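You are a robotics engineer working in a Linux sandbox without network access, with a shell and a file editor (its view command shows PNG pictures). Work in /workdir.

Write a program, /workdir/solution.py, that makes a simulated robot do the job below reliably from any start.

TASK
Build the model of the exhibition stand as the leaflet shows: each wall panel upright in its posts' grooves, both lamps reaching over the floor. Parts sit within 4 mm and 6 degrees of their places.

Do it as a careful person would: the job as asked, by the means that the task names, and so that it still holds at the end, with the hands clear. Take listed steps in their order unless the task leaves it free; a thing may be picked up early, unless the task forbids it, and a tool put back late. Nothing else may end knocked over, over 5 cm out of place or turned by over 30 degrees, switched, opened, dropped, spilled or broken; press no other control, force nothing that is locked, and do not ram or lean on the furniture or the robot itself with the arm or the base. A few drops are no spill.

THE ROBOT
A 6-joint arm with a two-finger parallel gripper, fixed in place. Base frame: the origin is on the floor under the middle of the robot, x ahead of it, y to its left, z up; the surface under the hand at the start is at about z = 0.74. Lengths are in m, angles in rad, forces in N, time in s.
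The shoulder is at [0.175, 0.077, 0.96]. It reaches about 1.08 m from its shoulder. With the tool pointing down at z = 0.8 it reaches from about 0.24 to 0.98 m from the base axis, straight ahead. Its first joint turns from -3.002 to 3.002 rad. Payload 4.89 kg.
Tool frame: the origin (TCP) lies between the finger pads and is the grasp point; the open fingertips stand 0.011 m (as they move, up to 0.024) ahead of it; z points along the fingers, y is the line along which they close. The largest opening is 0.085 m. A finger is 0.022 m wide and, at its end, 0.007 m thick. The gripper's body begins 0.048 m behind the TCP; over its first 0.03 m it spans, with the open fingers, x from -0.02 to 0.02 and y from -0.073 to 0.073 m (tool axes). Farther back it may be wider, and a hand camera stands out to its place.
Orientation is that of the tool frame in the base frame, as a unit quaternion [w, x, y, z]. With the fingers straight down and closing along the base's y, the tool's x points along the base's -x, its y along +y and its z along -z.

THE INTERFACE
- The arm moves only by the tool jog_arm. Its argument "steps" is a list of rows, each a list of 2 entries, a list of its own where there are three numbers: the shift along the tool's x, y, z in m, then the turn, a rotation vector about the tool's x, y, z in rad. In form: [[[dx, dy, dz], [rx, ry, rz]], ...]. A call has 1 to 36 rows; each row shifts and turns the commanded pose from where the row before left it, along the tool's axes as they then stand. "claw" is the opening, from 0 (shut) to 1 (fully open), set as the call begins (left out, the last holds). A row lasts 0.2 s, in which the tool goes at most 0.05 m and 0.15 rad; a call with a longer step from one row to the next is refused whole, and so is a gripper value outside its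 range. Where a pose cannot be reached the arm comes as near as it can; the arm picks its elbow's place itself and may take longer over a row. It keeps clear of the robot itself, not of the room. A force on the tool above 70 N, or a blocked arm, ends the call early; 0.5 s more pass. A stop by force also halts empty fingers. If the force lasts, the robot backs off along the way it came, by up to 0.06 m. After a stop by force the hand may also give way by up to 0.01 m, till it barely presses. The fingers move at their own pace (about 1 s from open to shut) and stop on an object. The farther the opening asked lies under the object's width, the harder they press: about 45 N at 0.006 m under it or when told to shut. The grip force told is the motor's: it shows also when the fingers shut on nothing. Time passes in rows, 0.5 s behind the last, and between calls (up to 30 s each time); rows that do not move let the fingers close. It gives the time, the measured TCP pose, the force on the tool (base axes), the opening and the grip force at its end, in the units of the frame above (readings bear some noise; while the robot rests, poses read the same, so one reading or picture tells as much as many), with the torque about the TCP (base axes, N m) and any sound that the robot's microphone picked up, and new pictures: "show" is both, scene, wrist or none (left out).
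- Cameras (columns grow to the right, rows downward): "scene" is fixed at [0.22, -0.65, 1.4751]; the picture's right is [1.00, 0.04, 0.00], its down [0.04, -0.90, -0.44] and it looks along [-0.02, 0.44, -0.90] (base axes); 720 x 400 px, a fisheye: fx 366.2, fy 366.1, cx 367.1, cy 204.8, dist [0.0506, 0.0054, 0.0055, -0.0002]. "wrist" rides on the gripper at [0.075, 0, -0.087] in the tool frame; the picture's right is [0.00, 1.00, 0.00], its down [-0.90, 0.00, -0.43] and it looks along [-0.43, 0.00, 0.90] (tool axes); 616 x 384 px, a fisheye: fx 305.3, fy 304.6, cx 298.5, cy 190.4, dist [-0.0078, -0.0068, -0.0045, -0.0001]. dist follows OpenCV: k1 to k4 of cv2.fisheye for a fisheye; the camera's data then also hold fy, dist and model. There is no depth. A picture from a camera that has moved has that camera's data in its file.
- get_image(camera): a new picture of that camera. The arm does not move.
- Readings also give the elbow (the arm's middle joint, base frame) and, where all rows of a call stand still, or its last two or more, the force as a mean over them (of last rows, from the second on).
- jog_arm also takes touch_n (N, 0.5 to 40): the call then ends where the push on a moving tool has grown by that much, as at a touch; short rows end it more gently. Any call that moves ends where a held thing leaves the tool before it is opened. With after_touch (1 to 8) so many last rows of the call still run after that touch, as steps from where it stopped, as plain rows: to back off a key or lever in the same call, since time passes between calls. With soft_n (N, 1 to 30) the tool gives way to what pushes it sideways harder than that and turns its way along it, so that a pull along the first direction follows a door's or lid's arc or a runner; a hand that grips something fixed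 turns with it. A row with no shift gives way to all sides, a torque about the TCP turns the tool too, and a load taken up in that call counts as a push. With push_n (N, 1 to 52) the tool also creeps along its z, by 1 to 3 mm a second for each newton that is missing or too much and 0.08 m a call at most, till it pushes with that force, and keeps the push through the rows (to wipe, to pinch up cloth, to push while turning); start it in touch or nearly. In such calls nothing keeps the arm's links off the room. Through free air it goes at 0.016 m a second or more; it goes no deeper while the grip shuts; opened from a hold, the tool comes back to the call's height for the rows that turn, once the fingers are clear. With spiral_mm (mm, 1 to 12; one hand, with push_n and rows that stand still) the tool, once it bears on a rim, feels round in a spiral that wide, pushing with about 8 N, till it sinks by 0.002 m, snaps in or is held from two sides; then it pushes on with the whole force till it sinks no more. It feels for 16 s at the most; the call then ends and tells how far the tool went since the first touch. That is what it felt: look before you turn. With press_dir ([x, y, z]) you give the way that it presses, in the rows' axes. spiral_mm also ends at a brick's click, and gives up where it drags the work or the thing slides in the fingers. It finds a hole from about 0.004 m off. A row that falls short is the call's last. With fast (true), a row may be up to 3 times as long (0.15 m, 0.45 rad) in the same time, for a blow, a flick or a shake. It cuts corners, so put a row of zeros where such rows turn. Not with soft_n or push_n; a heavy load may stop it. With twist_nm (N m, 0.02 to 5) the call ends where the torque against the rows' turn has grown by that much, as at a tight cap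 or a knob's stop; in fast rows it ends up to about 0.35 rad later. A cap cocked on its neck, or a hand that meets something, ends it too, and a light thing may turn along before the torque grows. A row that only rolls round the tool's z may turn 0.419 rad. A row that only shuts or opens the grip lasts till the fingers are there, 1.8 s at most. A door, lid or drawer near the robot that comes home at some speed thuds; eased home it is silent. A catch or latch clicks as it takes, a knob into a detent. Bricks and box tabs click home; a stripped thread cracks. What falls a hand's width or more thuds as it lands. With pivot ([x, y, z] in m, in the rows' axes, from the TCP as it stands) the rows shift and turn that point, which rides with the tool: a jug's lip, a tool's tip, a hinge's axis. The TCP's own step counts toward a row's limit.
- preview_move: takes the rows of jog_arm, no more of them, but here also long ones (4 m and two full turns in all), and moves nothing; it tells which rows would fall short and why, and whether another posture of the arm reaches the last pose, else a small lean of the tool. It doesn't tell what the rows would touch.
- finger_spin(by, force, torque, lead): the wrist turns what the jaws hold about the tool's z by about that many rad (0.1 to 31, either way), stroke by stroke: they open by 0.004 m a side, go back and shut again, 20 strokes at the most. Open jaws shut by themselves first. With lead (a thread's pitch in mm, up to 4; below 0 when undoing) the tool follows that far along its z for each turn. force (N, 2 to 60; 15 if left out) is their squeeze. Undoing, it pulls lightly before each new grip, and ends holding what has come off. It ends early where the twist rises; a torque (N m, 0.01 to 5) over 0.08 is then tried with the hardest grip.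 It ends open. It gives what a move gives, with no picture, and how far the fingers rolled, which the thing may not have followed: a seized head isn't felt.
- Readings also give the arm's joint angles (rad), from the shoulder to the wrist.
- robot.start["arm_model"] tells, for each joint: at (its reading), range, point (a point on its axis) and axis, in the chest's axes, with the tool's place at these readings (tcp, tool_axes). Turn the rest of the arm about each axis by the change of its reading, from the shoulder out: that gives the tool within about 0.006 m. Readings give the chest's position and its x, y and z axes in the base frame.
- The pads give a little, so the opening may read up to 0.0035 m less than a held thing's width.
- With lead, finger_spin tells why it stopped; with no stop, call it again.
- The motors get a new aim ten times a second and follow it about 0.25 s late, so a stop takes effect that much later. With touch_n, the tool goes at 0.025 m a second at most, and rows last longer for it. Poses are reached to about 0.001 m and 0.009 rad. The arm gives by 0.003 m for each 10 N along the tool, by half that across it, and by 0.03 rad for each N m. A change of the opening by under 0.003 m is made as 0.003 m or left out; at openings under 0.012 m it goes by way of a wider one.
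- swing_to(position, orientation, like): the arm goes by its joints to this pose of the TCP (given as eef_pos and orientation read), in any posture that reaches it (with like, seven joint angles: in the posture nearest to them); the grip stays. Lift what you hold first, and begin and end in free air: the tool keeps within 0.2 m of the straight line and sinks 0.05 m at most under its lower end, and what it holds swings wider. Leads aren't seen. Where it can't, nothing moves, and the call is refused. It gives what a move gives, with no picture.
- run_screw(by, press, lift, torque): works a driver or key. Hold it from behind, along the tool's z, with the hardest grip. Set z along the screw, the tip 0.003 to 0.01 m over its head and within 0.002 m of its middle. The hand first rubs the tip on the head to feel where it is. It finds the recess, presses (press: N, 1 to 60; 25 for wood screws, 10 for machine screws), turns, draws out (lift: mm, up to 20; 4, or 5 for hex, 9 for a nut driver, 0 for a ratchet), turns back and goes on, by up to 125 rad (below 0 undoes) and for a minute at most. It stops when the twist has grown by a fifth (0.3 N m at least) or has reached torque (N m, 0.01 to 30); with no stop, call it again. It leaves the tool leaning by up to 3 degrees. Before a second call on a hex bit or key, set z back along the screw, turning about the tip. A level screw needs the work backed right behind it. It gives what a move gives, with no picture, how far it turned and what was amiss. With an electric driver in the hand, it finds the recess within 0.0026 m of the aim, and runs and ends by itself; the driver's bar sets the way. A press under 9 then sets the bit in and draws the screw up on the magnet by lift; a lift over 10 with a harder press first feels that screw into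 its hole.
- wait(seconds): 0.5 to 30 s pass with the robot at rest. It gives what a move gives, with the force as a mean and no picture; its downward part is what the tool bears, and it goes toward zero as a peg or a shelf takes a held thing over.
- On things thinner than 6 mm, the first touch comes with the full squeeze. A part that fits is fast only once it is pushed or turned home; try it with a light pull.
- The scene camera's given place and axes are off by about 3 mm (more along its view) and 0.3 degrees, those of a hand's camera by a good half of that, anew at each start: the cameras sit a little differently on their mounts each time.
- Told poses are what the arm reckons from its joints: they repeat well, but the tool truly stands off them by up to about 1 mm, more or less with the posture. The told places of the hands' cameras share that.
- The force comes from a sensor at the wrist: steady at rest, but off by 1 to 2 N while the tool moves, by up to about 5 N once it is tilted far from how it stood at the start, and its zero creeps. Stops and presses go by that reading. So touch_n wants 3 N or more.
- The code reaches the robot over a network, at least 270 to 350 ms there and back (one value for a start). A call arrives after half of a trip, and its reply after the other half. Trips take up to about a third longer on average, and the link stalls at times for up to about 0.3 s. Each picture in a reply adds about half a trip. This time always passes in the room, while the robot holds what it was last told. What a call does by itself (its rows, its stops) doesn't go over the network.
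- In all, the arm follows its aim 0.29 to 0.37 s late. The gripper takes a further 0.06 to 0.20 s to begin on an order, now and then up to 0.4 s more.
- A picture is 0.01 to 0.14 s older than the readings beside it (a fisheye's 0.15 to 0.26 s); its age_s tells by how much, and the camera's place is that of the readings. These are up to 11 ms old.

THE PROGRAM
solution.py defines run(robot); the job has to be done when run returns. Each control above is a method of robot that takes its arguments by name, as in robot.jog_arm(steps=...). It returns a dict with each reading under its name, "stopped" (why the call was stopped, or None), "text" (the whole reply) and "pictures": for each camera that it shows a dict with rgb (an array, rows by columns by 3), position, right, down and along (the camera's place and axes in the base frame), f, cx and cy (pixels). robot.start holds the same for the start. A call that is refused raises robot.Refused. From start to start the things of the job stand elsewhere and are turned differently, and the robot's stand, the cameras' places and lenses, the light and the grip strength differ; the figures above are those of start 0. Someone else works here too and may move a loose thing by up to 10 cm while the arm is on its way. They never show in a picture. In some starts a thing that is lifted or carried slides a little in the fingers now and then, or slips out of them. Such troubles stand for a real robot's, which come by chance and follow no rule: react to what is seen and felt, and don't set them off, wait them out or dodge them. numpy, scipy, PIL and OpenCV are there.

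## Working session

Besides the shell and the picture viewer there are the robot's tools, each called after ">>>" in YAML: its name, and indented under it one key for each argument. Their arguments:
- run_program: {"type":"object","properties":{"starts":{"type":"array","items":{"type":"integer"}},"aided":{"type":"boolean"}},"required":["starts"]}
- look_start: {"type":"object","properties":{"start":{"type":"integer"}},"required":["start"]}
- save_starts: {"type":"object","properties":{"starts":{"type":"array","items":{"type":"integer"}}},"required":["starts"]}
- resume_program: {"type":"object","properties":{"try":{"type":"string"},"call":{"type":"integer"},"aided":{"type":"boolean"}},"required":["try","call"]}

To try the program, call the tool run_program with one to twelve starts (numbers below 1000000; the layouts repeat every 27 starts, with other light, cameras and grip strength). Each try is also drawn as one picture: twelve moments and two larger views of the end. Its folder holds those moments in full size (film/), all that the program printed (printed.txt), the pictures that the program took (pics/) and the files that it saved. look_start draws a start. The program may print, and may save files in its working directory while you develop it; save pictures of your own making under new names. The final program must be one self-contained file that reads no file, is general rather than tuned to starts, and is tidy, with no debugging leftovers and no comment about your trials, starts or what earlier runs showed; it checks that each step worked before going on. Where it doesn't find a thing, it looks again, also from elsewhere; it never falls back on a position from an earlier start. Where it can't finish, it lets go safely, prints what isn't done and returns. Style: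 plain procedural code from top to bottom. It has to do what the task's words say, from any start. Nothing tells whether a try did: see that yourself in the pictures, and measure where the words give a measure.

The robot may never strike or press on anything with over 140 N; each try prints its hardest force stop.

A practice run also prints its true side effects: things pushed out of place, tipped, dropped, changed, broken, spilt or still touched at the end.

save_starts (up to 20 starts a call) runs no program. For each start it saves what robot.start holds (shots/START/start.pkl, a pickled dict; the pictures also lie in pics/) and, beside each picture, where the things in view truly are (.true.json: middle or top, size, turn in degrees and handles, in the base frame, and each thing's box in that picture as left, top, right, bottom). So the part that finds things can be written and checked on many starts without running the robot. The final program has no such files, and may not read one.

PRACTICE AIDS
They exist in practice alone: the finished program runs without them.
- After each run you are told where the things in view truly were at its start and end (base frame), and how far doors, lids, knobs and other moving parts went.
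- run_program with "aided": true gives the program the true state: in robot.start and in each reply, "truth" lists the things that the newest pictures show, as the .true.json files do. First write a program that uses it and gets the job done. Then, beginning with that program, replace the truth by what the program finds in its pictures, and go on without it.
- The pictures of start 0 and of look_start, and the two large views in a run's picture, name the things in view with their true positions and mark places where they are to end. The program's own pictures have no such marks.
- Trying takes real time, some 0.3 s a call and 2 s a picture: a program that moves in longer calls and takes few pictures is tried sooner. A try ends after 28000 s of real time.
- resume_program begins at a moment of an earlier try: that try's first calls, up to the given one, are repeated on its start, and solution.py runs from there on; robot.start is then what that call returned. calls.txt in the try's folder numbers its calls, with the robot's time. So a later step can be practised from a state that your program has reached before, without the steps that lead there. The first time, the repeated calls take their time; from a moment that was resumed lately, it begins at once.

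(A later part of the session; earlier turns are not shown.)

```bash
cd /workdir/dev; cat src/70* src/75*
```

```text
# ---------------------------------------------------------------- ways through the room

def room(job, poses, boxes, obstacles):
    """The clearance at each of the tool's poses; below 0 also where it is out of reach."""
    joints, reach = joints_for(job.arm, poses)
    return np.where(reach > 0, clearance(job.arm, joints, boxes, obstacles), -1.0)


def joint_span(first, second):
    """About how far the hand goes between two sets of joint angles."""
    return np.linalg.norm((second - first) * (0.8, 0.8, 0.5, 0.35, 0.35, 0.15), axis=-1)


def lifts(job, T, boxes, obstacles):
    """T and poses straight above it to which the way is free."""
    column = [moved(T, Z * height) for height in np.arange(0, 0.255, 0.01)]
    joints, reach = joints_for(job.arm, column)
    free = clearance(job.arm, joints, boxes, obstacles)
    top = np.logical_and.accumulate(((free >= min(free[0] - MM, 4 * MM)) & (reach > 0))[1:]).sum()
    return [column[k] for k in (0, 4, 8, 13, 19) if k < top] + [column[top]]


def clear_test(job, ends, boxes, obstacles, margin):
    """A test for joint moves: they keep the margin, or gain it on leaving an end that has less."""
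    at_ends = clearance(job.arm, ends, boxes, obstacles)

    def is_clear(first, second):
        joints = np.linspace(first, second, int(joint_span(first, second) / 0.01) + 2)
        wanted = np.min([free - MM + 0.08 * joint_span(end, joints) for end, free in zip(ends, at_ends)], axis=0)
        return (clearance(job.arm, joints, boxes, obstacles) >= np.clip(wanted, 2.5 * MM, margin)).all()

    return is_clear


def detour(job, ends, is_clear):
    """Grows trees of clear joint moves from both ends till they meet; gives the corners between, or None."""
    chance = np.random.default_rng(0)
    trees = [[[ends[0]]], [[ends[1]]]]
    for k in range(300):
        grown, other = trees[k % 2], trees[1 - k % 2]
        wish = ends[0] + np.clip(chance.uniform(-0.5, 1.5), 0, 1) * (ends[1] - ends[0])
        wish = wish + chance.normal((0, -0.25, 0.15, 0, 0, 0), (0.15, 0.2, 0.3, 0.35, 0.2, 0.4))
        path = min(grown, key=lambda path: joint_span(path[-1], wish))
        new = path[-1] + (wish - path[-1]) * min(chance.uniform(0.04, 0.3) / joint_span(path[-1], wish), 1)
        joints, reach = joints_for(job.arm, arm_frames(job.arm, new)[3])
        if reach[0] > 0 and np.allclose(joints[0], new, atol=0.01) and is_clear(path[-1], new):
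            grown.append(path + [new])
            meeting = min(other, key=lambda path: joint_span(path[-1], new))
            if is_clear(new, meeting[-1]):
                corners = (path + [new] + meeting[::-1])[::1 - 2 * (k % 2)]
                for j in range(len(corners) - 2, 0, -1):
                    if is_clear(corners[j - 1], corners[j + 1]):
                        del corners[j]
                return list(arm_frames(job.arm, corners)[3][1:-1])
    return None


def route(job, A, B, boxes, obstacles):
    """The corners of a clear way: straight up from A, by the joints, and straight down to B.  Or None."""
    def cost(pair):
        lowest = [min((T @ frame)[2, 3] - np.abs((T @ frame)[2, :3]) @ half for frame, half in boxes) for T in pair]
        too_low = np.maximum(job.level + 0.205 - np.array(lowest), 0).sum()
        return pair[0][2, 3] + pair[1][2, 3] + too_low * min(30 * apart(A, B)[0], 4)

    if joints_for(job.arm, B)[1][0] <= 0:
        return None
    ups, downs = lifts(job, A, boxes, obstacles), lifts(job, B, boxes, obstacles)
    for up, down in sorted(itertools.product(ups, downs), key=cost):
        ends = joints_for(job.arm, [up, down])[0]
        if clear_test(job, ends, boxes, obstacles, 20 * MM)(*ends):
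            return [A, up, down, B]
    ends = joints_for(job.arm, [ups[-1], downs[-1]])[0]
    for margin in (20 * MM, 8 * MM):
        corners = detour(job, ends, clear_test(job, ends, boxes, obstacles, margin))
        if corners is not None:
            return [A, ups[-1], *corners, downs[-1], B]
    return None


def way_to(job, goal, opening=None):
    """The rows of a clear way from here to the goal, with a rest at each corner."""
    if job.held:
        boxes = laden_boxes(job.width, job.held.kind, job.hold)
    else:
        boxes = hand_boxes(job.width) + hand_boxes(opening or job.width)[3:]
    corners = route(job, job.aim, goal, boxes, obstacles_but(job, job.held))
    if corners is None:
        raise Trouble("there is no clear way")
    rows = []
    for k, (A, B) in enumerate(zip(corners, corners[1:])):
        if max(apart(A, B)) > 1e-6:
            upright = k in (0, len(corners) - 2)
            rows += (line(A, B, 0.03) if upright else arc(job.arm, A, B, 0.04 if len(corners) == 4 else 0.025))
            rows += [B] * 2
    return rows[:-2]


def robot_allows(job, poses):
    """Whether the robot's own body leaves room for the arm on the way through these poses."""
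    stations = [job.aim] + poses
    steps = [inverse(A) @ B for A, B in zip(stations, stations[1:])]
    rows = [[step[:3, 3].tolist(), turn_vector(step).tolist()] for step in steps]
    try:
        return "robot's body" not in job.robot.preview_move(steps=rows)["text"]
    except job.robot.Refused:
        return True


# ---------------------------------------------------------------- looking round

PANELS = [kind for kind in PARTS if kind.endswith("panel")]
SURE, FAINT = 0.55, 0.33
LOOSE = ["beam", "counter", "tower", "table", "plinth", "lamp", "lamp"]


def look_from(job, goals, count=99):
    """Pictures from the first of these poses to which there is a way."""
    views = []
    for goal in goals:
        if len(views) < count:
            try:
                views.append(snap(job, way_to(job, goal, FULL_OPENING), **({} if job.held else {"claw": 1})))
            except Trouble:
                continue
    return views


def look_at(job, point, distance, count):
    """Pictures of a point from several sides."""
    goals = []
    for side, tilt in ((0, 0.1), (1.2, 0.1), (-1.2, 0.1), (0, 0.55), (0.6, 0.55), (-0.6, 0.55), (0, -0.3), (0, 0.9)):
        T = upright_tool((0, 0, 0), bearing_of(job, point)[1] + side, tilt)
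        T = moved(T, point - carry(T @ job.mount, Z * distance))
        if room(job, [T], hand_boxes(FULL_OPENING), obstacles_but(job))[0] > 20 * MM:
            goals.append(T)
    return look_from(job, goals, count)


def look_over_bench(job, turned=0.0):
    """Two rows of pictures across the bench, on both sides of the floor."""
    radius, bearing = bearing_of(job, job.floor.pose[:3, 3])
    far = np.clip(radius + 0.07, 0.62, 0.79)
    stations = [(radius - 0.17, bearing + side / radius, 1.15) for side in (-0.33, 0, 0.33)]
    stations += [(far, bearing + side / far, 1.09) for side in (0.44, 0.22, 0, -0.22, -0.44)]
    return look_from(job, [upright_tool(polar(job, r, b, z), b + turned) for r, b, z in stations])


def best_in(job, views, kind, centre, radius, without=(), rest=np.eye(4)):
    """The rating and the pose of the best match for a kind of thing on the bench round a centre."""
    if not views:
        return 0, None
    quarters = {"lamp": (0, 1, 2, 3), "floor": (0, 2), "leaflet": (0, 2), "panel rack": (0, 1), "counter": (0, 1)}
    return search(views, SHAPES[kind], rest, np.r_[centre[:2], job.level], radius, scenery(job, *without),
                  quarters.get(kind, (0,)) if rest[2, 2] > 0.9 else (0, 1, 2, 3))


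def best_anyhow(job, views, kind, centre, radius, without):
    """Like best_in, but a part may also lie on its side, on the floor, or aslant."""
    best = best_in(job, views, kind, centre, radius, without)
    if best[0] < GOOD and kind in PARTS:
        rests = rests_of(kind)
        for rest in rests[1:] + [moved(rest, Z * FLOOR_TOP * MM) for rest in rests] + leans_of(kind):
            best = best_of([best, best_in(job, views, kind, centre, radius, without, rest)])
    return best


def find_floor(job):
    """Looks ahead and to both sides till the floor shows."""
    bearing = bearing_of(job, job.tool[:3, 3])[1]
    glide(job, line(job.aim, moved(job.aim, Z * max(1.15 - job.aim[2, 3], 0))), claw=1)
    for side, radius in itertools.product((0, 0.7, -0.7, 1.4, -1.4, 2.1, -2.1), (0.5, 0.62)):
        for view in look_from(job, [upright_tool(polar(job, radius, bearing + side, 1.2), bearing + side, 0.1)]):
            view["gain"] = bench_gain(view["rgb"])
            rating, T = best_in(job, [view], "floor", carry(view["eye"], Z * 0.55), 0.6)
            if rating > 0.35:
                job.floor = Thing("floor", T)
                job.things.append(job.floor)
                return
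    raise Trouble("the floor is not to be seen")


def calibration_views(job):
    """Close pictures of the floor with the hand turned and tilted in several ways."""
    middle = job.floor.pose[:3, 3] * (1, 1, 0) + Z * (job.level + 0.23)
    goals = []
    for side, tilt, back in ((0, 0, 0.05), (0, 0.45, 0.12), (1.57, 0, 0.04), (1.57, -0.5, -0.12),
                             (-1.57, 0, 0.04), (-1.57, -0.5, -0.12), (2.7, 0, 0.04)):
        heading = bearing_of(job, middle)[1] + side
        goals.append(upright_tool(middle - back * turn(Z * heading)[:3, 0], heading, tilt))
    return look_from(job, goals)


def confirm(job, thing, views, *without):
    """Fits a thing where it is believed to be; gives the share of its edges that agree, and its pose.
    A panel leans to either side in its rack, so it is fitted from several leans."""
    form, others, T = SHAPES[thing.kind], scenery(job, thing, *without), thing.pose
    if thing.kind in PANELS and thing.seat is None:
        slot = flat_pose(*carry(T, Z * 0.012), yaw_of(T))
        found = [fit(views, form, slot @ turn(X * lean * DEG) @ pose(-Z * 0.012), (2, 1, 1, 1, 0.3, 1), others, slot,
                     (6, 3, 1.5)) for lean in range(-4, 5)]
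        T, agreement, _ = max(found, key=lambda f: f[1] * np.sqrt(colour_match(views, form, f[0], others) + 0.02))
    else:
        lean = 0.1 if thing.seat is None and thing.kind in LOOSE and T[2, 2] > 0.999 else 0.7
        T, agreement, _ = fit(views, form, T, (3, 3, 1, lean, lean, 6), others, None, (10, 6, 3, 1.5))
    return agreement, T


def note_posts(job, views, rack):
    """Notes the posts' rack with the posts in its holes; gives how well they show."""
    posts = [Thing("post", rack @ seat(x, y, 4)) for x, y in POST_RACK_HOLES]
    job.things += [Thing("post rack", rack), *posts]
    return np.mean([confirm(job, post, views)[0] for post in posts])


def note_panels(job, views, rack):
    """Notes the panels' rack with the panels in the slots where their colours show; gives how well they show."""
    panels = [Thing("white panel", rack @ seat(0, y, 4)) for y in PANEL_RACK_SLOTS]
    job.things += [Thing("panel rack", rack), *panels]
    match = {(panel, kind): colour_match(views, SHAPES[kind], panel.pose, scenery(job, panel))
             for panel in panels for kind in PANELS}
    order = max(itertools.permutations(PANELS), key=lambda kinds: sum(match[pair] for pair in zip(panels, kinds)))
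    for panel, kind in zip(panels, order):
        panel.kind = kind
    agreements = []
    for panel in panels:
        agreement, panel.pose = confirm(job, panel, views)
        agreements.append(agreement)
    return np.mean(agreements)


def note_rack(job, views, kind):
    """Notes a rack with all that stands in it; gives how well that shows.
    Its holes repeat, so it is also tried one hole further to each side."""
    form, fill, shifts = {"post rack": ("filled post rack", note_posts, (50 * X, 50 * Y)),
                          "panel rack": ("panel rack", note_panels, (60 * Y,))}[kind]
    rating, found = best_in(job, views, form, job.floor.pose[:3, 3], 0.65)
    if not rating:
        return 0
    racks = [found] + [judge(views, SHAPES[form], found @ pose(way * shift * MM), UPRIGHT, scenery(job))[1]
                       for shift in shifts for way in (1, -1)]
    known, rated = job.things, []
    for rack in racks:
        job.things = list(known)
        rated.append((fill(job, views, rack), job.things))
    shown, job.things = best_of(rated)
    return shown


def note(job, views, kind, least):
    """Adds a thing of this kind to what is known, if the views show one well enough."""
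    known = list(job.things)
    if kind.endswith("rack"):
        shown = note_rack(job, views, kind) > least + 0.2
    else:
        rating, T = best_in(job, views, kind, job.floor.pose[:3, 3], 0.65)
        job.things.append(Thing(kind, T))
        shown = rating > least + 0.12 * (kind == "leaflet")
    if not shown:
        job.things = known


def map_bench(job, views):
    """Notes where the bench is: where the views show a colour as warm as round the floor, or a thing stands."""
    grid = square_grid(job.floor.pose[:3, 3], 4 * MM, 160)
    total, count = 0, 1e-6
    for view in views:
        pixels, distance = project(view, grid), np.linalg.norm(grid - view["eye"][:3, 3], axis=-1)
        shown = sample(depth_map(view, scenery(job)), pixels / 2, cv2.INTER_NEAREST) > distance
        total, count = total + shown[..., None] * sample(view["rgb"], pixels) * job.gain, count + shown
    light, red, blue = np.moveaxis(tones(total / count[..., None]), -1, 0)
    near = (np.linalg.norm(grid - job.floor.pose[:3, 3], axis=-1) < 0.22) & (count > 0.5)
    bench = (red - blue > np.median((red - blue)[near]) - 0.07) & (light > np.median(light[near]) - 0.3)
    for thing in job.things:
        footprint = (carry(thing.pose, SHAPES[thing.kind]["corners"]) - grid[0, 0])[:, :2] / (4 * MM)
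        bench = cv2.fillConvexPoly(np.uint8(bench), cv2.convexHull(np.int32(footprint.round())), 1)
    bench = cv2.erode(np.uint8(binary_fill_holes(cv2.medianBlur(bench, 7))), np.ones((7, 7)), borderValue=0)
    job.bench = SimpleNamespace(mask=bench, corner=grid[0, 0], spots=grid[::3, ::3][bench[::3, ::3] > 0])


def on_bench(job, kind, poses):
    """For each pose, whether such a thing would stand wholly on the bench."""
    corners = np.array([carry(T, SHAPES[kind]["corners"]) for T in poses])
    return sample(job.bench.mask, (corners - job.bench.corner)[..., :2] / (4 * MM), cv2.INTER_NEAREST).all(1)


def missing(job):
    kinds = ["leaflet", "post rack", "panel rack"] + LOOSE
    for thing in job.things:
        if thing.kind in kinds:
            kinds.remove(thing.kind)
    return kinds


def note_missing(job, views):
    """Searches the views for all that has not been found yet, then further views taken with the hand turned."""
    for turned, least in ((0, 0.33), (1.2, 0.29), (-1.2, 0.24)):
        more = look_over_bench(job, turned) if turned and missing(job) else []
        for kind in missing(job):
            note(job, views + more, kind, least)


def survey(job):
    """Finds the floor, sets the camera's mount right on it, and notes all else on the bench."""
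    find_floor(job)
    views = look_over_bench(job)
    if not views:
        raise Trouble("the arm does not get over the bench")
    job.gain = slate_gain(views, job.floor.pose)
    for view in views:
        view["gain"] = job.gain
    rating, T = best_in(job, views, "floor", job.floor.pose[:3, 3], 0.15, [job.floor])
    if rating > 0.25:
        set_floor(job, T)
    floor, correction = calibrate(views + calibration_views(job), job.floor.pose)
    job.mount, job.level = job.mount @ correction, floor[2, 3]
    set_floor(job, floor)
    note_missing(job, views)
    map_bench(job, views)


def sits_at(part, T):
    """Whether a pose that was seen bears out the part's seat."""
    corners = SHAPES[part.kind]["corners"]
    raised = (carry(T, corners) - carry(part.pose, corners))[:, 2]
    return np.abs(raised).max() < 4 * MM and np.linalg.norm((T - part.pose)[:2, 3]) < 3.5 * MM


def find_again(job, thing):
    """Looks for a thing from several sides: at its place, near that place, then all over the bench."""
    thing.doubtful = True
    gone = [thing] + [part for part in job.things if thing is job.floor and part.seat is not None]
    middle = carry(thing.pose, middle_of(SHAPES[thing.kind]))
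    views = look_at(job, middle, 0.35, 3)
    agreement, T = confirm(job, thing, views, *gone) if views else (0, None)
    if agreement < SURE:
        rating, found = best_anyhow(job, views, thing.kind, middle, 0.2, gone)
        if max(rating, agreement) < FAINT:
            views = look_over_bench(job, job.chance.uniform(-1, 1))
            rating, found = best_anyhow(job, views, thing.kind, job.floor.pose[:3, 3], 0.65, gone)
        if max(rating, agreement) < FAINT:
            raise Trouble(f"the {thing.kind} is not to be seen")
        if rating > max(0.85 * agreement, FAINT):
            T = found
    if thing.kind == "post":
        flipped = T @ turned_about(middle_of(SHAPES["post"]), X * np.pi)
        T = max(T, flipped, key=lambda U: 2 * U[2, 2] + bearing_of(job, U[:3, 3])[0])
    if thing.seat is not None and not sits_at(thing, T):
        thing.seat = None
    thing.pose, thing.doubtful = T, False
    set_floor(job, job.floor.pose)
```

```bash
cd /workdir/dev; cat src/80* src/85*
```

```text
# ---------------------------------------------------------------- choosing a grasp

BACK_OFF = 0.05
HOVER = 0.009
CAMERA_PLACE = (0.075, 0, -0.087)
TILTS = (0, 5, 10, 15, 20, 25, 30, 37, 45, 52, 60, -5, -10, -15, -22, -30, -45)


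def is_upright(T):
    return T[2, 2] > 0.98


@functools.lru_cache(maxsize=None)
def grasps_of(kind, fallen):
    """Ways to hold a part, as tool poses in the part's frame, the handiest first; a fallen one from all round.
    Jaws that come askew turn a small part square as they shut, or else span it by its corners."""
    how, found = PARTS[kind], []
    headings, tilts, grips = max(how.turns, 4), TILTS, how.grips
    if fallen:
        tilts = range(-180, 180, 15)
        grips = [(x, z, bite) for bite in (9, 5, 2) for x, z in dict.fromkeys(grip[:2] for grip in grips)]
    for k, tilt, (rank, (x, z, bite)) in itertools.product(range(headings), tilts, enumerate(grips)):
        if how.widths[k % 2] is None or (k % 2 and x):
            continue
        width = how.widths[k % 2] * MM
        tool = upright_tool((x * MM, 0, z * MM), 2 * np.pi * k / headings, tilt * DEG)
        tool = tool @ pose(Z * (bite * MM - fingertip_ahead(width)))
        frames, halves = map(np.array, zip(*(hand_boxes if kind == "lamp" else body_boxes)(width + 8 * MM)))
        if gaps(tool @ frames, halves, outline_boxes(kind, np.eye(4))).min() < (1.5 if kind == "lamp" else 4) * MM:
            continue
        aside, _, ahead = carry(inverse(tool), -Z * 0.02) - CAMERA_PLACE
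        blind = (abs(carry(tool, CAMERA_PLACE)[0]) < how.end) + 2 * (aside > 0.15 * ahead)
        penalty = (tilt / 25 if tilt >= 0 else 0.5 - tilt / 15) + 0.25 * rank + 2.5 * blind
        penalty = (penalty + (width > 0.06) + 3 * (bite < 6)) / (1 + fallen)
        for gap, skew, extra in ((9, 0, 0), (4, 0, 0.8), (4, 20, 4), (4, -20, 4)):
            span = width * (1 + abs(skew) / 72)
            if skew == 0 or (kind in ("tower", "plinth", "lamp") and bite > 6 and not fallen):
                found.append(SimpleNamespace(tool=tool, taking=turn(Z * skew * DEG) @ tool, width=width, span=span,
                                             opening=min(span + 2 * gap * MM, FULL_OPENING), penalty=penalty + extra))
    return sorted(found, key=lambda grasp: grasp.penalty)


def strain(job, poses, boxes, obstacles):
    """Nothing where the poses leave room and reach to spare, and infinite where they leave none."""
    joints, reach = joints_for(job.arm, poses)
    gap = clearance(job.arm, joints, boxes, obstacles).min() if reach.min() > 0 else -1
    if gap < 1.5 * MM or np.ptp(joints[:, 5]) > 1:
        return np.inf
    return 3 * max(1 - gap / (7 * MM), 0) + np.interp(reach.min(), (0, 0.01, 0.04), (3.5, 1.5, 0))


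def backed_off(tool, distance=BACK_OFF):
    return tool @ pose(-Z * distance)


def depth_in_rack(job, T):
    """How deep a part with this pose stands in a rack."""
    for rack in job.things:
        form = SHAPES[rack.kind]
        if rack.kind.endswith("rack") and inside(form["solids"], (inverse(rack.pose) @ T)[None, :3, 3]):
            return job.level + form["high"][2] - T[2, 3]
    return 0


def way_out(job, part):
    """The shift that takes a part out of its seat or rack, or off the bench."""
    over_floor = (np.abs(carry(inverse(job.floor.pose), part.pose[:3, 3])) < SHAPES["floor"]["high"])[:2].all()
    depth = PARTS[part.kind].depth if over_floor else depth_in_rack(job, part.pose)
    return part.pose[:3, 2] * (depth + 0.01) if is_upright(part.pose) else Z * 0.02


def hand_strain(job, grasp, tool, shift, obstacles):
    """The strain of coming to this tool pose with the hand open, and of leaving by the shift with it shut."""
    if tool[2, 2] > 0.1:
        return np.inf
    coming = [backed_off(tool, d) for d in np.linspace(0, BACK_OFF, 4)]
    leaving = [moved(tool, shift * share) for share in np.linspace(0, 1, 4)]
    first = strain(job, leaving, hand_boxes(grasp.width), obstacles)
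    return first if first == np.inf else max(first, strain(job, coming, hand_boxes(grasp.opening), obstacles))


def ranked_plans(job, parts, goal, depth):
    """Plans to bring one of the parts to the goal, which lies so deep, from the easiest on.
    A grasp that is askew serves only to stand a part on the bench."""
    kind, waiting = parts[0].kind, []
    count = PARTS[kind].turns
    spins = [turn(Z * 2 * np.pi * k / count) for k in range(count if is_upright(goal) else 1)]
    around = {part: (obstacles_but(job, part), way_out(job, part)) for part in parts}
    at_goal, strains = obstacles_but(job, *parts), {}
    fallen = not any(is_upright(part.pose) for part in parts)
    for grasp in (grasp for grasp in grasps_of(kind, fallen) if depth == 0 or grasp.span == grasp.width):
        while waiting and waiting[0].cost <= grasp.penalty + 0.3:
            yield waiting.pop(0)
        for part, (obstacles, shift) in around.items():
            taking = hand_strain(job, grasp, part.pose @ grasp.taking, shift, obstacles)
            taking += 2 * sum(np.less(apart(part.pose @ grasp.taking, T), (0.04, 0.3)).all() for T in job.bad_grasps)
            for spin in spins if taking < np.inf else []:
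                tool = goal @ spin @ grasp.tool
                key = (tool.round(5) + 0.0).tobytes(), grasp.opening
                if key not in strains:
                    strains[key] = hand_strain(job, grasp, tool, Z * (depth + HOVER), at_goal)
                rolls = joints_for(job.arm, [part.pose @ grasp.taking, tool])[0][:, 5]
                cost = grasp.penalty + taking + strains[key] + 0.1 * np.abs(rolls).sum()
                if cost < np.inf:
                    waiting.append(SimpleNamespace(part=part, grasp=grasp, spin=spin, cost=cost))
        waiting.sort(key=lambda plan: plan.cost)
    yield from waiting


def choose_plan(job, parts, goal, depth):
    """The easiest plan for which there is a clear way, or None."""
    for plan in itertools.islice(ranked_plans(job, parts, goal, depth), 25):
        part, grasp = plan.part, plan.grasp
        take = part.pose @ grasp.taking
        over = moved(goal @ plan.spin @ grasp.tool, Z * (depth + HOVER))
        boxes = laden_boxes(grasp.width, part.kind, inverse(grasp.tool))
        if (route(job, job.aim, backed_off(take), hand_boxes(grasp.opening), obstacles_but(job))
                and route(job, moved(take, way_out(job, part)), over, boxes, obstacles_but(job, part))
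                and robot_allows(job, arc(job.arm, job.aim, backed_off(take), 0.15) + [take])):
            return plan
    return None


# ---------------------------------------------------------------- taking a part

def claw_for(opening):
    return float(np.clip(opening / FULL_OPENING, 0, 1))


def feel(job, goal, force, step, **options):
    """Goes straight to the goal and stops at a touch.  Tells whether it arrived."""
    return jog(job, line(job.aim, goal, step), touch_n=force, **options)


def approach(job, part, grasp):
    """Brings the open fingers before the part and makes sure that it is still there.
    One picture tells little of a post's distance, so that is left as its rack gives it."""
    for least in (SURE, 0.35):
        view = snap(job, way_to(job, backed_off(part.pose @ grasp.taking), grasp.opening), claw=claw_for(grasp.opening))
        agreement, T = confirm(job, part, [view])
        if part.kind == "post" and depth_in_rack(job, part.pose):
            T = moved(part.pose, job.tool[:3, 1] * ((T - part.pose)[:3, 3] @ job.tool[:3, 1]))
        if agreement > least:
            part.pose = T
            return
        was, middle = part.pose, middle_of(SHAPES[part.kind])
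        find_again(job, part)
        if np.abs(carry(was, middle) - carry(part.pose, middle)).max() > 3 * MM:
            break
        part.pose = was
    raise Trouble(f"the {part.kind} was not where it had been")


def take(job, plan):
    """Grasps the plan's part and lifts it out."""
    part, grasp = plan.part, plan.grasp
    approach(job, part, grasp)
    target = part.pose @ grasp.taking
    job.bad_grasps.append(target)
    glide(job, line(job.aim, backed_off(target, BACK_OFF - 0.005)))
    part.doubtful = True
    if not feel(job, target, 5, 4 * MM):
        glide(job, line(job.aim, backed_off(target), 0.01))
        raise Trouble(f"the fingers met something on their way to the {part.kind}")
    settle_aim(job)
    jog(job, [job.aim], claw=0)
    play = min(2.5 * MM, grasp.width / 2)
    if not grasp.width - play < job.width < grasp.span + play:
        jog(job, [job.aim], claw=claw_for(grasp.opening))
        glide(job, line(job.aim, backed_off(target), 0.01))
        raise Trouble(f"the fingers did not get the {part.kind}")
    offset = inverse(target) @ job.tool
    job.held, job.grasp, part.doubtful = part, grasp, False
    tool = grasp.taking if job.width > (grasp.width + grasp.span) / 2 else grasp.tool
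    job.hold = job.first_hold = inverse(tool @ pose(offset[:3, 3] * (1, 0, 1)) @ turn(turn_vector(offset) * Y))
    glide(job, line(job.aim, moved(job.aim, way_out(job, part)), 0.008))


# ---------------------------------------------------------------- measuring a held part and its seat

def likely_slides(view, form, T, pinch, others, swing, farthest):
    """Poses that a held shape may have come to by sliding, mostly downwards, and turning between the pads.
    Each has its merit: how many of the shape's edges it lays on edges of the picture."""
    points, leverage, _, _ = edge_offsets(view, visible_edges(view, form, T, others), T, 1)
    telling = 1 - (unit(leverage) @ pinch[:3, 1]) ** 2
    chosen = np.argsort(-telling * np.random.default_rng(0).uniform(0.5, 1, len(points)))[:60]
    across = unit(project(view, points[chosen] + 1e-5 * unit(leverage[chosen])) - project(view, points[chosen]))
    down, angles = unit(-pinch[2, :3] * (1, 0, 1)), np.arange(-12, 12.1, 0.4)
    turned = np.array([carry(turn(Y * angle * DEG) @ inverse(pinch), points[chosen]) for angle in angles])
    found = []
    for band in np.arange(-4.8, farthest, 2.4):
        drop, side = np.transpose(list(itertools.product(band + np.array([-0.8, 0, 0.8]), np.arange(-4.8, 4.9, 0.8))))
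        shifts = (np.outer(drop, down) + np.outer(side, np.cross(Y, down))) * MM
        pixels = project(view, carry(pinch, turned[:, None] + shifts[:, None]))
        slope = sum(sample(image, pixels) * across[:, k, None] for k, image in enumerate(slopes(view)))
        merit = np.minimum(np.linalg.norm(slope, axis=-1) / 10, 1) @ unit(telling[chosen] + 0.1) ** 2
        merit -= 0.01 / swing * abs(angles[:, None]) + 0.04 * abs(side) + np.interp(drop, (-6, 0, 4, 40), (0.2, 0, 0.085, 0.14))
        j, k = np.unravel_index(merit.argmax(), merit.shape)
        found.append((merit[j, k], twisted(pinch, np.r_[shifts[k], Y * angles[j] * DEG]) @ T))
    return sorted(found, key=lambda pair: -pair[0])[:6]


def measure_hold(job, view, former, farthest):
    """Measures how the held part sits between the fingers, if it may have slid so many mm from a former hold.
    Long parts swing there more readily than others."""
    form, pinch = SHAPES[job.held.kind], job.tool @ pose(Z * (fingertip_ahead(job.width) - 0.008))
    others, swing = scenery(job, job.held), 0.7 if PARTS[job.held.kind].end else 0.25
    T = fit([view], form, job.tool @ former, (0.3, 0.6, 0.3, 0.2, 0.1, 0.2), others, pinch)[0]
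    fits = [(merit, *fit([view], form, slid, (1, 0.3, 1, 0.1, swing, 0.1), others, pinch, (2.5, 1.5, 1.5)))
            for merit, slid in likely_slides(view, form, T, pinch, others, swing, farthest)]
    _, T, agreement, _ = max(fits, key=lambda found: found[0] + found[2] / 2)
    job.hold = inverse(job.tool) @ T
    return agreement


def lengthwise_slide(job, view):
    """How far the held beam has slid along its length, or 0 if its measured hold explains the picture as well.
    Where neither of its ends shows, this is the middle of the stretch that is possible."""
    def merit(hold):
        _, agreement, count = fit([view], SHAPES["beam"], job.tool @ hold, (2, 0.6, 1, 0.2, 0.5, 0.2),
                                  scenery(job, job.held), job.tool, (6, 3, 1.5))
        return agreement * count

    slides = np.arange(-0.1, 0.101, 0.004)
    merits = np.array([merit(job.first_hold @ pose(X * slide)) for slide in slides])
    return 0 if merit(job.hold) >= 0.85 * merits.max() else slides[merits >= 0.9 * merits.max()].mean()


def measure_floor(job, view, place):
    """Sets the floor's pose right for the neighbourhood of a seat; False if the picture does not bear it out."""
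    set_floor(job, job.floor.pose)
    fits = [fit([view], SHAPES["floor"], job.floor.pose, (2, 2, 1, 0.1, 0.1, 0.5), scenery(job, job.floor),
                pose((job.floor.pose @ place)[:3, 3]), reaches) for reaches in ((2.5, 1.5, 1.5), (8, 4, 2.5, 1.5))]
    floor, agreement, _ = max(fits, key=lambda found: found[1])
    if agreement > 0.5:
        job.floor.pose = floor
        settle_parts(job)
    return agreement > 0.5


def measure_seat(job, view, kind, place):
    """Where a seat lies in this picture, going by the tops of the posts that are to bear the part."""
    goal, top = job.floor.pose @ place, SHAPES["post"]["high"] * Z
    shifts = []
    for post in job.things:
        if post.kind == "post" and post.seat is not None and place[2, 3] > (FLOOR_TOP - 1) * MM:
            along, across, _ = np.abs((inverse(place) @ post.seat)[:3, 3])
            if along < SHAPES[kind]["high"][0] + 8 * MM and across < 8 * MM:
                T = fit([view], SHAPES["post"], post.pose, (0.6, 0.6, 0.3, 0.2, 0.2, 1), scenery(job, post),
                        post.pose @ pose(top), (2.5, 1.5))[0]
                shifts.append(carry(T, top) - carry(post.pose, top))
    return moved(goal, np.mean(shifts or [Z], axis=0) * (1, 1, 0))


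# ---------------------------------------------------------------- putting a part in

def steer(job, wanted):
    """Brings the held part's underside to the wanted pose.  The arm moves by whole millimetres and
    half degrees, so a slight lean has to make up the fractions."""
    leans = list(itertools.product((0, -1, 1), (0, -1, 1), [0])) if PARTS[job.held.kind].end == 0 else [(0, 0, 0)]
    glide(job, line(job.aim, wanted @ inverse(job.hold), 0.008))
    expected = job.tool
    for _ in range(3):
        part = job.tool @ job.hold
        twist = turn_vector(wanted @ inverse(part)) / (0.5 * DEG)
        options = []
        for lean in leans:
            step = turned_about(job.tool[:3, 3], (twist.round() + lean) * 0.5 * DEG)
            miss = (wanted - step @ part)[:3, 3] / MM
            options.append((np.linalg.norm((miss - miss.round())[:2]) + 0.06 * np.abs(lean).sum(),
                            moved(step, miss.round() * MM)))
        left, step = min(options, key=lambda pair: pair[0])
        if np.linalg.norm((wanted - part)[:2, 3]) / MM < max(left + 0.15, 0.3) and abs(twist[2]) < 0.7:
            break
        aim = step @ between(expected, job.tool, 0.5) @ inverse(expected) @ job.aim
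        expected = step @ job.tool
        jog(job, [aim])


def height_over(job, goal):
    """How far the held part's underside lies over the goal, at its lowest and at its highest."""
    corners = SHAPES[job.held.kind]["corners"]
    wanted = carry(goal, corners)[:, 2]
    heights = (carry(job.tool @ job.hold, corners)[:, 2] - wanted)[wanted < wanted.min() + 2 * MM]
    return heights.min(), heights.max()


def lowest_seat(kind):
    """How far under its goal a part may still be seated.  One that sits on posts can also pass beside them."""
    return -6 * MM if kind in ("lamp", "beam") else -20 * MM


def poke(job, goal, depth):
    """Lowers the held part straight down; True if it comes to sit at the goal.  A panel that catches on
    a post turns between the fingers before that can be felt, so its entry is checked in a picture."""
    def lower_to(height, force, step):
        return feel(job, moved(job.aim, Z * (height - height_over(job, goal)[1])), force, step)

    if depth > 0.015 and not lower_to(depth - 4 * MM, 4, MM):
        return False
    if job.held.kind in PANELS:
        measure_hold(job, snap(job), job.hold, 3)
        if height_over(job, goal)[1] > depth - 2 * MM:
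            return False
    if depth > 0.015:
        lower_to(4 * MM, 7, 3 * MM)
    if lower_to(lowest_seat(job.held.kind), 5 if depth < 0.008 else 8, MM):
        return False
    if job.held.kind == "post" and 2.5 * MM < height_over(job, goal)[1] < depth - 4 * MM:
        lower_to(-6 * MM, 18, MM)
    return np.mean(height_over(job, goal)) < np.clip(depth / 4, 2.5 * MM, 5 * MM)


def comes_free(job, rise, unloaded):
    """Draws the held part up bit by bit; False as soon as it sticks."""
    for T in line(job.aim, moved(job.aim, Z * rise), 2 * MM):
        jog(job, [T])
        if job.reply["contact_force"][2] < unloaded - 4.5:
            return False
    return True


def try_to_seat(job, goal, depth, attempt):
    """One try at the goal, aimed a little differently each time.  After a miss the part is lifted clear again,
    unless it has wedged in its seat: then it is pushed on, and slides home once it is let go."""
    dither = np.r_[job.chance.normal(0, min(0.12 * attempt, 0.7) * MM, 2), 0]
    if not feel(job, moved(goal, Z * (depth + HOVER)) @ inverse(job.hold), 5, 4 * MM):
        glide(job, [moved(job.aim, Z * HOVER)])
        return False
    steer(job, moved(goal, Z * (depth + 3 * MM) + dither))
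    start, unloaded = job.aim[2, 3], job.reply["contact_force"][2]
    if poke(job, goal, depth):
        return True
    entered = lowest_seat(job.held.kind) + 2 * MM < height_over(job, goal)[1] < depth - 4 * MM
    if entered and not (depth > 0.015 and comes_free(job, start - job.aim[2, 3], unloaded)):
        feel(job, moved(job.aim, -Z * (height_over(job, goal)[1] + 6 * MM)), 25, MM)
        return True
    rise = max(start - job.aim[2, 3], depth - height_over(job, goal)[0]) + HOVER + 0.02 * PARTS[job.held.kind].end
    glide(job, line(job.aim, moved(job.aim, Z * rise), 0.008))
    return False


def sighting_pose(job, goal, depth):
    """A tool pose just over the goal, and if there is room, so far aside that the part leaves it in view."""
    over = moved(goal, Z * depth) @ inverse(job.hold)
    boxes, obstacles = laden_boxes(job.width, job.held.kind, job.hold), obstacles_but(job, job.held)
    aside = job.chance.choice((-1, 1)) * job.chance.uniform(0.015, 0.02) * (depth > 0.008)
    for side, height in ((aside, 0.02), (-aside, 0.02), (aside, HOVER), (-aside, HOVER), (0, 0.02), (0, HOVER)):
        T = moved(over, Z * height + side * over[:3, 1])
        if room(job, [T, moved(over, Z * height)], boxes, obstacles).min() > 4 * MM:
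            break
    return T


def hover(job, goal, depth):
    """Brings the held part close over the goal, measures its hold there and gives the picture.
    A part that has slid hangs lower, so the last of the way is felt."""
    sight = sighting_pose(job, goal, depth)
    if apart(job.aim, sight)[0] > 0.05:
        above = lifts(job, sight, laden_boxes(job.width, job.held.kind, job.hold), obstacles_but(job, job.held))
        glide(job, way_to(job, above[min(1, len(above) - 1)]))
    view = snap(job, [] if feel(job, sight, 5, 4 * MM) else [moved(job.aim, Z * 0.012)])
    measure_hold(job, view, job.first_hold, 45)
    slide = lengthwise_slide(job, view) if job.held.kind == "beam" else 0
    if abs(slide) > 3 * MM:
        job.hold = job.first_hold = job.first_hold @ pose(X * slide)
        raise Trouble("the beam has slid along between the fingers")
    return view


def put_in(job, place):
    """Carries the held part to its seat and works it in."""
    kind, depth = job.held.kind, PARTS[job.held.kind].depth
    for attempt in range(14):
        view = hover(job, job.floor.pose @ place, depth)
        if not measure_floor(job, view, place):
            find_again(job, job.floor)
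        elif try_to_seat(job, measure_seat(job, view, kind, place), depth, attempt):
            return
    raise Trouble(f"the {kind} does not go in")


def let_go(job):
    """Opens the fingers a little and draws them off the part; gives a picture of it."""
    job.held.doubtful, job.held = True, None
    jog(job, [job.aim], claw=claw_for(job.grasp.opening))
    return snap(job, line(job.aim, backed_off(job.aim), 0.01))


def set_down(job, goal):
    """Stands the held part on the bench, or back in its rack, and lets go."""
    part, depth = job.held, depth_in_rack(job, goal)
    for attempt in range(20 if depth else 2):
        hover(job, goal, depth)
        if try_to_seat(job, goal, depth, attempt):
            break
    else:
        feel(job, moved(job.aim, -Z * 0.05), 4, 2 * MM)
    part.pose, part.seat = goal, None
    agreement, T = confirm(job, part, [let_go(job)])
    if agreement > SURE:
        part.pose, part.doubtful = T, False


def build_in(job, plan, place):
    """Takes a part, puts it on its seat and checks it.  It stays doubtful unless the picture shows it there;
    the beam always does, for the picture shows only one of its ends."""
    part = plan.part
    take(job, plan)
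    put_in(job, place @ plan.spin)
    job.bad_grasps.pop()
    part.seat = place @ plan.spin
    settle_parts(job)
    view = let_go(job)
    measure_floor(job, view, part.seat)
    agreement, T = confirm(job, part, [view])
    part.doubtful = agreement < SURE or not sits_at(part, T) or part.kind == "beam"


def free_hand(job):
    """After a failed step: a part that is still held goes back to where it came from.
    One that has slipped out is looked for first under the hand: where it came from, on a seat or on the bench."""
    part, here = job.held, job.tool @ job.hold
    if has_hold(job):
        set_down(job, part.pose)
        return
    if np.linalg.norm((here - part.pose)[:2, 3]) > 5 * MM:
        part.pose = flat_pose(*here[:2, 3], job.level, yaw_of(here))
    for kind, place in open_tasks(job):
        if kind == part.kind and np.linalg.norm((job.floor.pose @ place - here)[:2, 3]) < 5 * MM:
            part.seat = place
    settle_parts(job)
    part.doubtful, job.held = True, None
```

```bash
cd /workdir/dev; cat src/87* src/90*; cat x_log.py x_res.py build.py
```

```text
# ---------------------------------------------------------------- thinking ahead

HARD = 5
FLOOR_HOOKS = seat(1.7, -40.2, 22, -6.3)


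def easiest(job, parts, goal, depth):
    return next(ranked_plans(job, parts, goal, depth), SimpleNamespace(part=parts[0], cost=np.inf))


def imagined(job, shift):
    """A copy of what is known, with the floor shifted."""
    later = copy.copy(job)
    later.things = [copy.copy(thing) for thing in job.things]
    later.floor = later.things[job.things.index(job.floor)]
    set_floor(later, moved(job.floor.pose, shift))
    return later


def rehearse(later, tasks):
    """Builds on in an imagined world.  Gives each goal with its easiest plan, before the part is put there."""
    for kind, place in tasks:
        if spare(later, kind):
            goal = later.floor.pose @ place
            plan = easiest(later, spare(later, kind), goal, PARTS[kind].depth)
            yield goal, plan
            plan.part.seat, plan.part.pose = place, goal


def gaps_round(kind, poses, obstacles):
    """For each pose, the room between such a thing and the obstacles."""
    return np.min([gaps(np.array(poses) @ T, np.tile(half, (len(poses), 1)), obstacles)
                   for T, half in outline_boxes(kind, np.eye(4))], axis=0)


def in_floors_way(job, shift):
    """The things that the floor would come too near to, if it were shifted."""
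    things = []
    for thing in job.things:
        before, after = gaps_round("floor", [job.floor.pose, moved(job.floor.pose, shift)],
                                   outline_boxes(thing.kind, thing.pose))
        if thing is not job.floor and after < min(before - MM, (12 if thing.kind in LOOSE else 4) * MM):
            things.append(thing)
    return things


def floor_shift(job, tasks):
    """A short shift of the bare floor towards the robot, if its far seats are hard to reach; else zero."""
    def costs(shift):
        later = imagined(job, shift)
        later.things = [thing for thing in later.things if thing.kind not in LOOSE]
        return np.minimum([plan.cost for _, plan in rehearse(later, tasks)] + [0], 4 * HARD)

    def effort(shift):
        things = in_floors_way(job, shift)
        if any(thing.kind not in LOOSE for thing in things) or not on_bench(job, "floor", [moved(job.floor.pose, shift)]):
            return np.inf
        return costs(shift).sum() + len(things)

    none = np.zeros(3)
    if job.floor_drawn or any(thing.seat is not None for thing in job.things) or costs(none).max() < HARD:
        return none
    bearing = bearing_of(job, job.floor.pose[:3, 3])[1]
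    shifts = [-length * turn(Z * (bearing + side))[:3, 0] for length in (0.03, 0.044) for side in (0, -0.35, 0.35)]
    return min([none] + shifts, key=effort)


def free_spots(job, later, part, twin):
    """Poses on the bench that are free for a part both now and later, the roomiest first.
    One that has fallen over may also be laid down another way."""
    rests = [np.eye(4)] if is_upright(part.pose) else rests_of(part.kind)
    places = job.chance.permutation([spot for spot in job.bench.spots if bearing_of(job, spot)[0] < 0.85])
    poses = np.array([flat_pose(*place[:2], job.level, job.chance.uniform(-np.pi, np.pi)) @ job.chance.choice(rests)
                      for place in places for _ in range(12 if part.kind == "beam" else 1)])
    poses = poses[on_bench(job, part.kind, poses)]
    free = gaps_round(part.kind, poses, obstacles_but(job, part)[1:] + obstacles_but(later, twin)[1:])
    merit = free - 0.1 * np.maximum([bearing_of(job, T[:3, 3])[0] - 0.72 for T in poses], 0)
    return [poses[k] for k in np.argsort(-merit, kind="stable") if free[k] > 10 * MM]


def plan_aside(job, part, later, twin, goal, bound):
    """A plan and a spot to set a part down on, from where it will cost less than the bound to bring to its goal."""
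    obstacles, shift = obstacles_but(job, part), way_out(job, part)
    if all(hand_strain(job, grasp, part.pose @ grasp.taking, shift, obstacles) == np.inf
           for grasp in grasps_of(part.kind, not is_upright(part.pose))):
        return None
    rated = []
    for twin.pose in free_spots(job, later, part, twin)[:40]:
        cost = easiest(later, [twin], goal, PARTS[part.kind].depth).cost
        if cost < bound:
            rated.append((cost + easiest(job, [part], twin.pose, 0).cost, twin.pose))
    twin.pose = part.pose
    for cost, spot in sorted(rated, key=lambda pair: pair[0])[:5]:
        plan = choose_plan(job, [part], spot, 0) if cost < np.inf else None
        if plan:
            return plan, spot @ plan.spin
    return None


def stands_free(job, part):
    return part.kind not in PANELS and not depth_in_rack(job, part.pose)


def make_room(job, tasks, shift, in_the_way):
    """Sets aside the first part that is in the way, or that would be hard to get at when its turn comes.
    Tells whether there was one."""
    later = imagined(job, shift)
    for goal, plan in rehearse(later, tasks):
        part = job.things[later.things.index(plan.part)]
        if part in in_the_way or (stands_free(job, part) and plan.cost > HARD):
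            found = plan_aside(job, part, later, plan.part, goal, np.inf if part in in_the_way else plan.cost - 2)
            if found:
                plan, spot = found
                take(job, plan)
                set_down(job, spot @ turn(Z * yaw_of(plan.grasp.tool @ job.hold)))
                job.bad_grasps.pop()
                return True
    return False


def hook_grips(job, shift):
    """Tool poses in the floor's frame with the open fingertips on the bottoms of two pockets."""
    for tilt, heading in itertools.product(np.radians((0, 20, 30)), (np.pi / 2, -np.pi / 2)):
        corner = turn(Z * heading)[:3, 0] * (14 * np.sin(tilt) - 11) * MM
        grip = FLOOR_HOOKS @ upright_tool(corner, heading, tilt) @ pose((-0.011, 0, -fingertip_ahead(FULL_OPENING)))
        poses = [moved(job.floor.pose @ grip, shift * share + Z * height) for share in (0, 1) for height in (0, 0.04)]
        yield strain(job, poses, hand_boxes(FULL_OPENING), obstacles_but(job, job.floor)) + 4 * tilt, grip


def draw_floor(job, shift):
    """Sets the fingers into the pockets of the table and the counter, grips what is between and draws the floor."""
    grip = min(hook_grips(job, shift), key=lambda pair: pair[0])[1]
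    for attempt in range(8):
        view = snap(job, way_to(job, moved(job.floor.pose @ grip, Z * 0.035), FULL_OPENING), claw=1)
        if not measure_floor(job, view, FLOOR_HOOKS):
            job.floor.doubtful = True
            return
        target = moved(job.floor.pose @ grip, np.r_[job.chance.normal(0, min(0.4 * attempt, 1.2) * MM, 2), 0])
        glide(job, line(job.aim, moved(target, Z * 0.012), 0.008))
        feel(job, moved(target, -Z * 3 * MM), 5, MM)
        if job.tool[2, 3] < target[2, 3] + 3 * MM:
            job.floor_drawn = job.floor.doubtful = True
            jog(job, [moved(job.aim, Z * (job.tool[2, 3] + 0.5 * MM - job.aim[2, 3]))])
            jog(job, [job.aim], claw=0.8)
            start = job.tool[:3, 3]
            feel(job, moved(job.aim, shift), 35, 4 * MM)
            set_floor(job, moved(job.floor.pose, job.tool[:3, 3] - start))
            jog(job, [job.aim], claw=1)
        glide(job, line(job.aim, moved(job.aim, Z * 0.035), 0.008))
        if job.floor_drawn:
            return
    job.floor_drawn = True
    raise Trouble("the fingers do not get into the floor's pockets")


# ---------------------------------------------------------------- the job

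def neighbours(job, part):
    """The posts and loose parts that stand close to a part, the nearest first."""
    near = [(gaps_round(part.kind, [part.pose], outline_boxes(thing.kind, thing.pose))[0], thing)
            for thing in job.things if thing is not part and thing.seat is None and thing.kind in LOOSE + ["post"]]
    return [thing for gap, thing in sorted(near, key=lambda pair: pair[0]) if gap < 0.05]


def do_next(job):
    """Does the one thing that is due: clears up after a failed step, makes room, or builds in the next part."""
    tasks, doubtful = open_tasks(job), [thing for thing in job.things if thing.doubtful]
    if job.held:
        return free_hand(job)
    if doubtful:
        return find_again(job, doubtful[0])
    kind, place = tasks[0]
    if not spare(job, kind):
        note_missing(job, look_over_bench(job, job.chance.uniform(-0.6, 0.6)))
    if not spare(job, kind):
        raise Trouble(f"the {kind} is not to be seen")
    shift = floor_shift(job, tasks)
    if make_room(job, tasks, shift, in_floors_way(job, shift)):
        return None
    if np.any(shift):
        return draw_floor(job, shift)
    plan = choose_plan(job, spare(job, kind), job.floor.pose @ place, PARTS[kind].depth)
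    if plan:
        return build_in(job, plan, place)
    if not any(make_room(job, tasks, shift, [thing]) for thing in neighbours(job, spare(job, kind)[0])):
        raise Trouble(f"there is no way to bring the {kind} to its place")
    return None


def build(job):
    """Goes on till all is built and checked, or till several tries in a row have led no further."""
    outcomes, fewest = [], np.inf
    while open_tasks(job) or any(thing.doubtful for thing in job.things):
        if len(open_tasks(job)) < fewest:
            outcomes, fewest = [], len(open_tasks(job))
        try:
            do_next(job)
            outcomes.append(None)
        except (Trouble, job.robot.Refused) as trouble:
            print(f"Trouble: {trouble}.")
            outcomes.append(str(trouble))
        if len(outcomes) > 24 or (outcomes[-1] and outcomes.count(outcomes[-1]) > 4):
            return


def withdraw(job):
    """Puts down what is still held and takes the hand up, clear of everything."""
    if job.held:
        try:
            free_hand(job)
        except Trouble:
            if job.held:
                feel(job, moved(job.aim, Z * (job.level - job.aim[2, 3])), 4, 4 * MM)
                let_go(job)
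    radius, bearing = bearing_of(job, (job.floor.pose if job.floor else job.aim)[:3, 3])
    glide(job, way_to(job, upright_tool(polar(job, max(radius - 0.17, 0.4), bearing, 1.15), bearing)))


def run(robot):
    job = begin(robot)
    for stage in (survey, build, withdraw):
        try:
            if stage is not build or job.bench:
                stage(job)
        except (Trouble, robot.Refused) as trouble:
            print(f"Trouble: {trouble}.")
    undone = [kind for kind, _ in open_tasks(job)] + [t.kind for t in job.things if t.doubtful and t.seat is not None]
    print("Not done: " + ", ".join(undone) + "." if undone else "The stand is built.")


# ======== dev logging
import pickle, time, os
np.set_printoptions(suppress=True, linewidth=220, precision=2)
DEV = SimpleNamespace(job=None, n=0, calls=0, t0=time.time(), fits=[], quiet=0, resume=None, stop=None)
def show(T): return f"{(T[:3,3]*1000).round(1)} yaw {yaw_of(T)/DEG:.1f} tilt {(T[:2,2]/DEG).round(1)}"
def tw(T): return f"{(T[:3,3]*1000).round(2)} {(turn_vector(T)/DEG).round(2)}"
def P(*a): print(f"[{DEV.calls}]", *a, file=open('log.txt', 'a'))
class Counting:
    def __init__(s, r): s._r = r
    def __getattr__(s, k):
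        v = getattr(s._r, k)
        if k in ('jog_arm', 'preview_move', 'wait', 'get_image'):
            def f(**kw):
                DEV.calls += 1
                r = v(**kw)
                if k == 'jog_arm':
                    print(DEV.calls, len(kw['steps']), {a: b for a, b in kw.items() if a != 'steps'}, r['eef_pos'], r['contact_force'], r['ft_torque'], r['grip_width'], (r['stopped'] or '')[:60], file=open('jogs.txt', 'a'))
                if k == 'jog_arm' and r['stopped'] and 'as much as was asked' not in r['stopped']: P('   STOPPED', r['stopped'], r['contact_force'], r['grip_width'])
                if k == 'jog_arm':
                    for l in r['text'].split('\n'):
                        if 'sound' in l or 'heard' in l or 'thud' in l: P('   SOUND', l)
                return r
            return f
        return v
def wrap(name, after=None, before=None):
    f = globals()[name]
    def g(*a, **k):
        b = before(*a, **k) if before else None
        try: r = f(*a, **k)
        except Trouble as e:
            if name in ('do_next', 'survey', 'way_to', 'withdraw'): P('  TROUBLE in', name, e)
            raise
        if after: after(r, b, *a, **k)
        return r
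    globals()[name] = g
def dump_view(v, job):
    d = {k: x for k, x in v.items() if k not in ('slopes', 'tones', 'rgb', 'truth')}
    d['png'] = cv2.imencode('.png', v['rgb'])[1]
    d['things'] = [(t.kind, t.pose.copy(), t is job.held) for t in job.things]; d['hold'] = getattr(job, 'hold', None); d['calls'] = DEV.calls
    d['truth'] = job.reply.get('truth'); d['reply'] = {k: x for k, x in job.reply.items() if k not in ('pictures', 'truth')}; d['cam'] = camera_pose(job.reply['pictures']['wrist'])
    os.makedirs('v', exist_ok=True); pickle.dump(d, open(f'v/{DEV.calls:04d}.pkl', 'wb'))
wrap('snap', lambda r, b, job, *a, **k: dump_view(r, job))
wrap('best_in', lambda r, b, job, views, kind, *a, **k: P('  best', kind, round(r[0], 2), show(r[1]) if r[1] is not None else ''))
wrap('calibrate', lambda r, b, *a: P('  calibrate', len(a[0]), show(r[0]), tw(r[1])))
def checkpoint(job):
    if job.held: return
    d = {k: v for k, v in vars(job).items() if k not in ('robot', 'reply', 'grasp')}
    d['things'] = [(t.kind, t.pose, t.seat, t.doubtful) for t in job.things]; d['floor'] = job.things.index(job.floor)
    os.makedirs('c', exist_ok=True); pickle.dump(d, open(f'c/{DEV.calls:04d}.pkl', 'wb'))
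def restore(robot, f):
    d = pickle.load(open(f, 'rb')); job = SimpleNamespace(**d); job.robot = robot
    job.things = [Thing(*t) for t in d['things']]; job.floor = job.things[d['floor']]; job.reply = robot.start
    DEV.calls = int(f[-8:-4]); return job
def _next(job):
    checkpoint(job); P('=====', [k for k, _ in open_tasks(job)][:1], 'held', job.held and job.held.kind, 'doubt', [t.kind for t in job.things if t.doubtful], round(time.time() - DEV.t0), 's')
    if DEV.stop and DEV.stop(job): raise SystemExit
wrap('do_next', None, _next)
wrap('take', lambda r, b, job, plan: P('  took', round(job.width * 1e3, 1), tw(job.grasp.tool @ job.hold)), lambda job, r: P('  plan', r.part.kind, round(float(r.cost), 1), tw(r.grasp.tool), round(r.grasp.opening, 3)))
wrap('way_to'); wrap('survey'); wrap('withdraw')
wrap('set_down', None, lambda job, goal: P('  SET_DOWN', job.held.kind, show(goal)))
wrap('draw_floor', lambda r, b, job, shift: P('  drawn', tw(job.floor.pose @ inverse(b)), show(job.floor.pose)), lambda job, shift: (P('  DRAW', shift * 1e3, show(job.floor.pose)), job.floor.pose)[1])
wrap('confirm', lambda r, b, job, thing, views, *a: P('  confirm', thing.kind, len(views), round(r[0], 2), tw(inverse(thing.pose) @ r[1])))
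wrap('measure_hold', lambda r, b, job, view, *a: P('  hold', np.round(r, 2), tw(job.hold @ inverse(b))), lambda job, view, *a: job.hold)
wrap('measure_floor', lambda r, b, job, view, place: P('  floor', r, round(DEV.agree, 2), tw(inverse(b) @ job.floor.pose @ place)), lambda job, view, place: job.floor.pose @ place)
wrap('measure_seat', lambda r, b, job, view, kind, place: place[2, 3] > 0.027 and P('  seat', tw(inverse(job.floor.pose @ place) @ r)))
wrap('steer', lambda r, b, job, wanted: P('  steer', DEV.calls - b, tw(inverse(wanted) @ job.tool @ job.hold)), lambda *a: DEV.calls)
wrap('poke', lambda r, b, job, goal, depth: P('  POKE', job.held.kind, r, tw(inverse(goal) @ job.tool @ job.hold), job.reply['contact_force']))
def _fit(r, b, *a, **k): DEV.agree = r[1]
wrap('fit', _fit)
_run = run
def run(robot):
    robot = Counting(robot)
    if DEV.resume:
        job = restore(robot, DEV.resume); globals()['begin'] = lambda r: job; globals()['survey'] = lambda j: None
    try: _run(robot)
    except SystemExit: pass
    P('END', round(time.time() - DEV.t0))
DEV.resume='/workdir/runs/027_start301/c/0203.pkl'
DEV.stop=lambda job: open_tasks(job)[0][0]!='post' and not any(t.doubtful for t in job.things)
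_restore=restore
def restore(robot,f):
    job=_restore(robot,f)
    for t in job.things:
        if not is_upright(t.pose): t.doubtful=True
    return job
#!/usr/bin/env python3
"""build.py [extra.py ...]: concatenates src/*.py (and dev extras) into solution.py"""
import glob,sys
parts=sorted(glob.glob('/workdir/dev/src/*.py'))+sys.argv[1:]
open('/workdir/solution.py','w').write(''.join(open(f).read() for f in parts))
```

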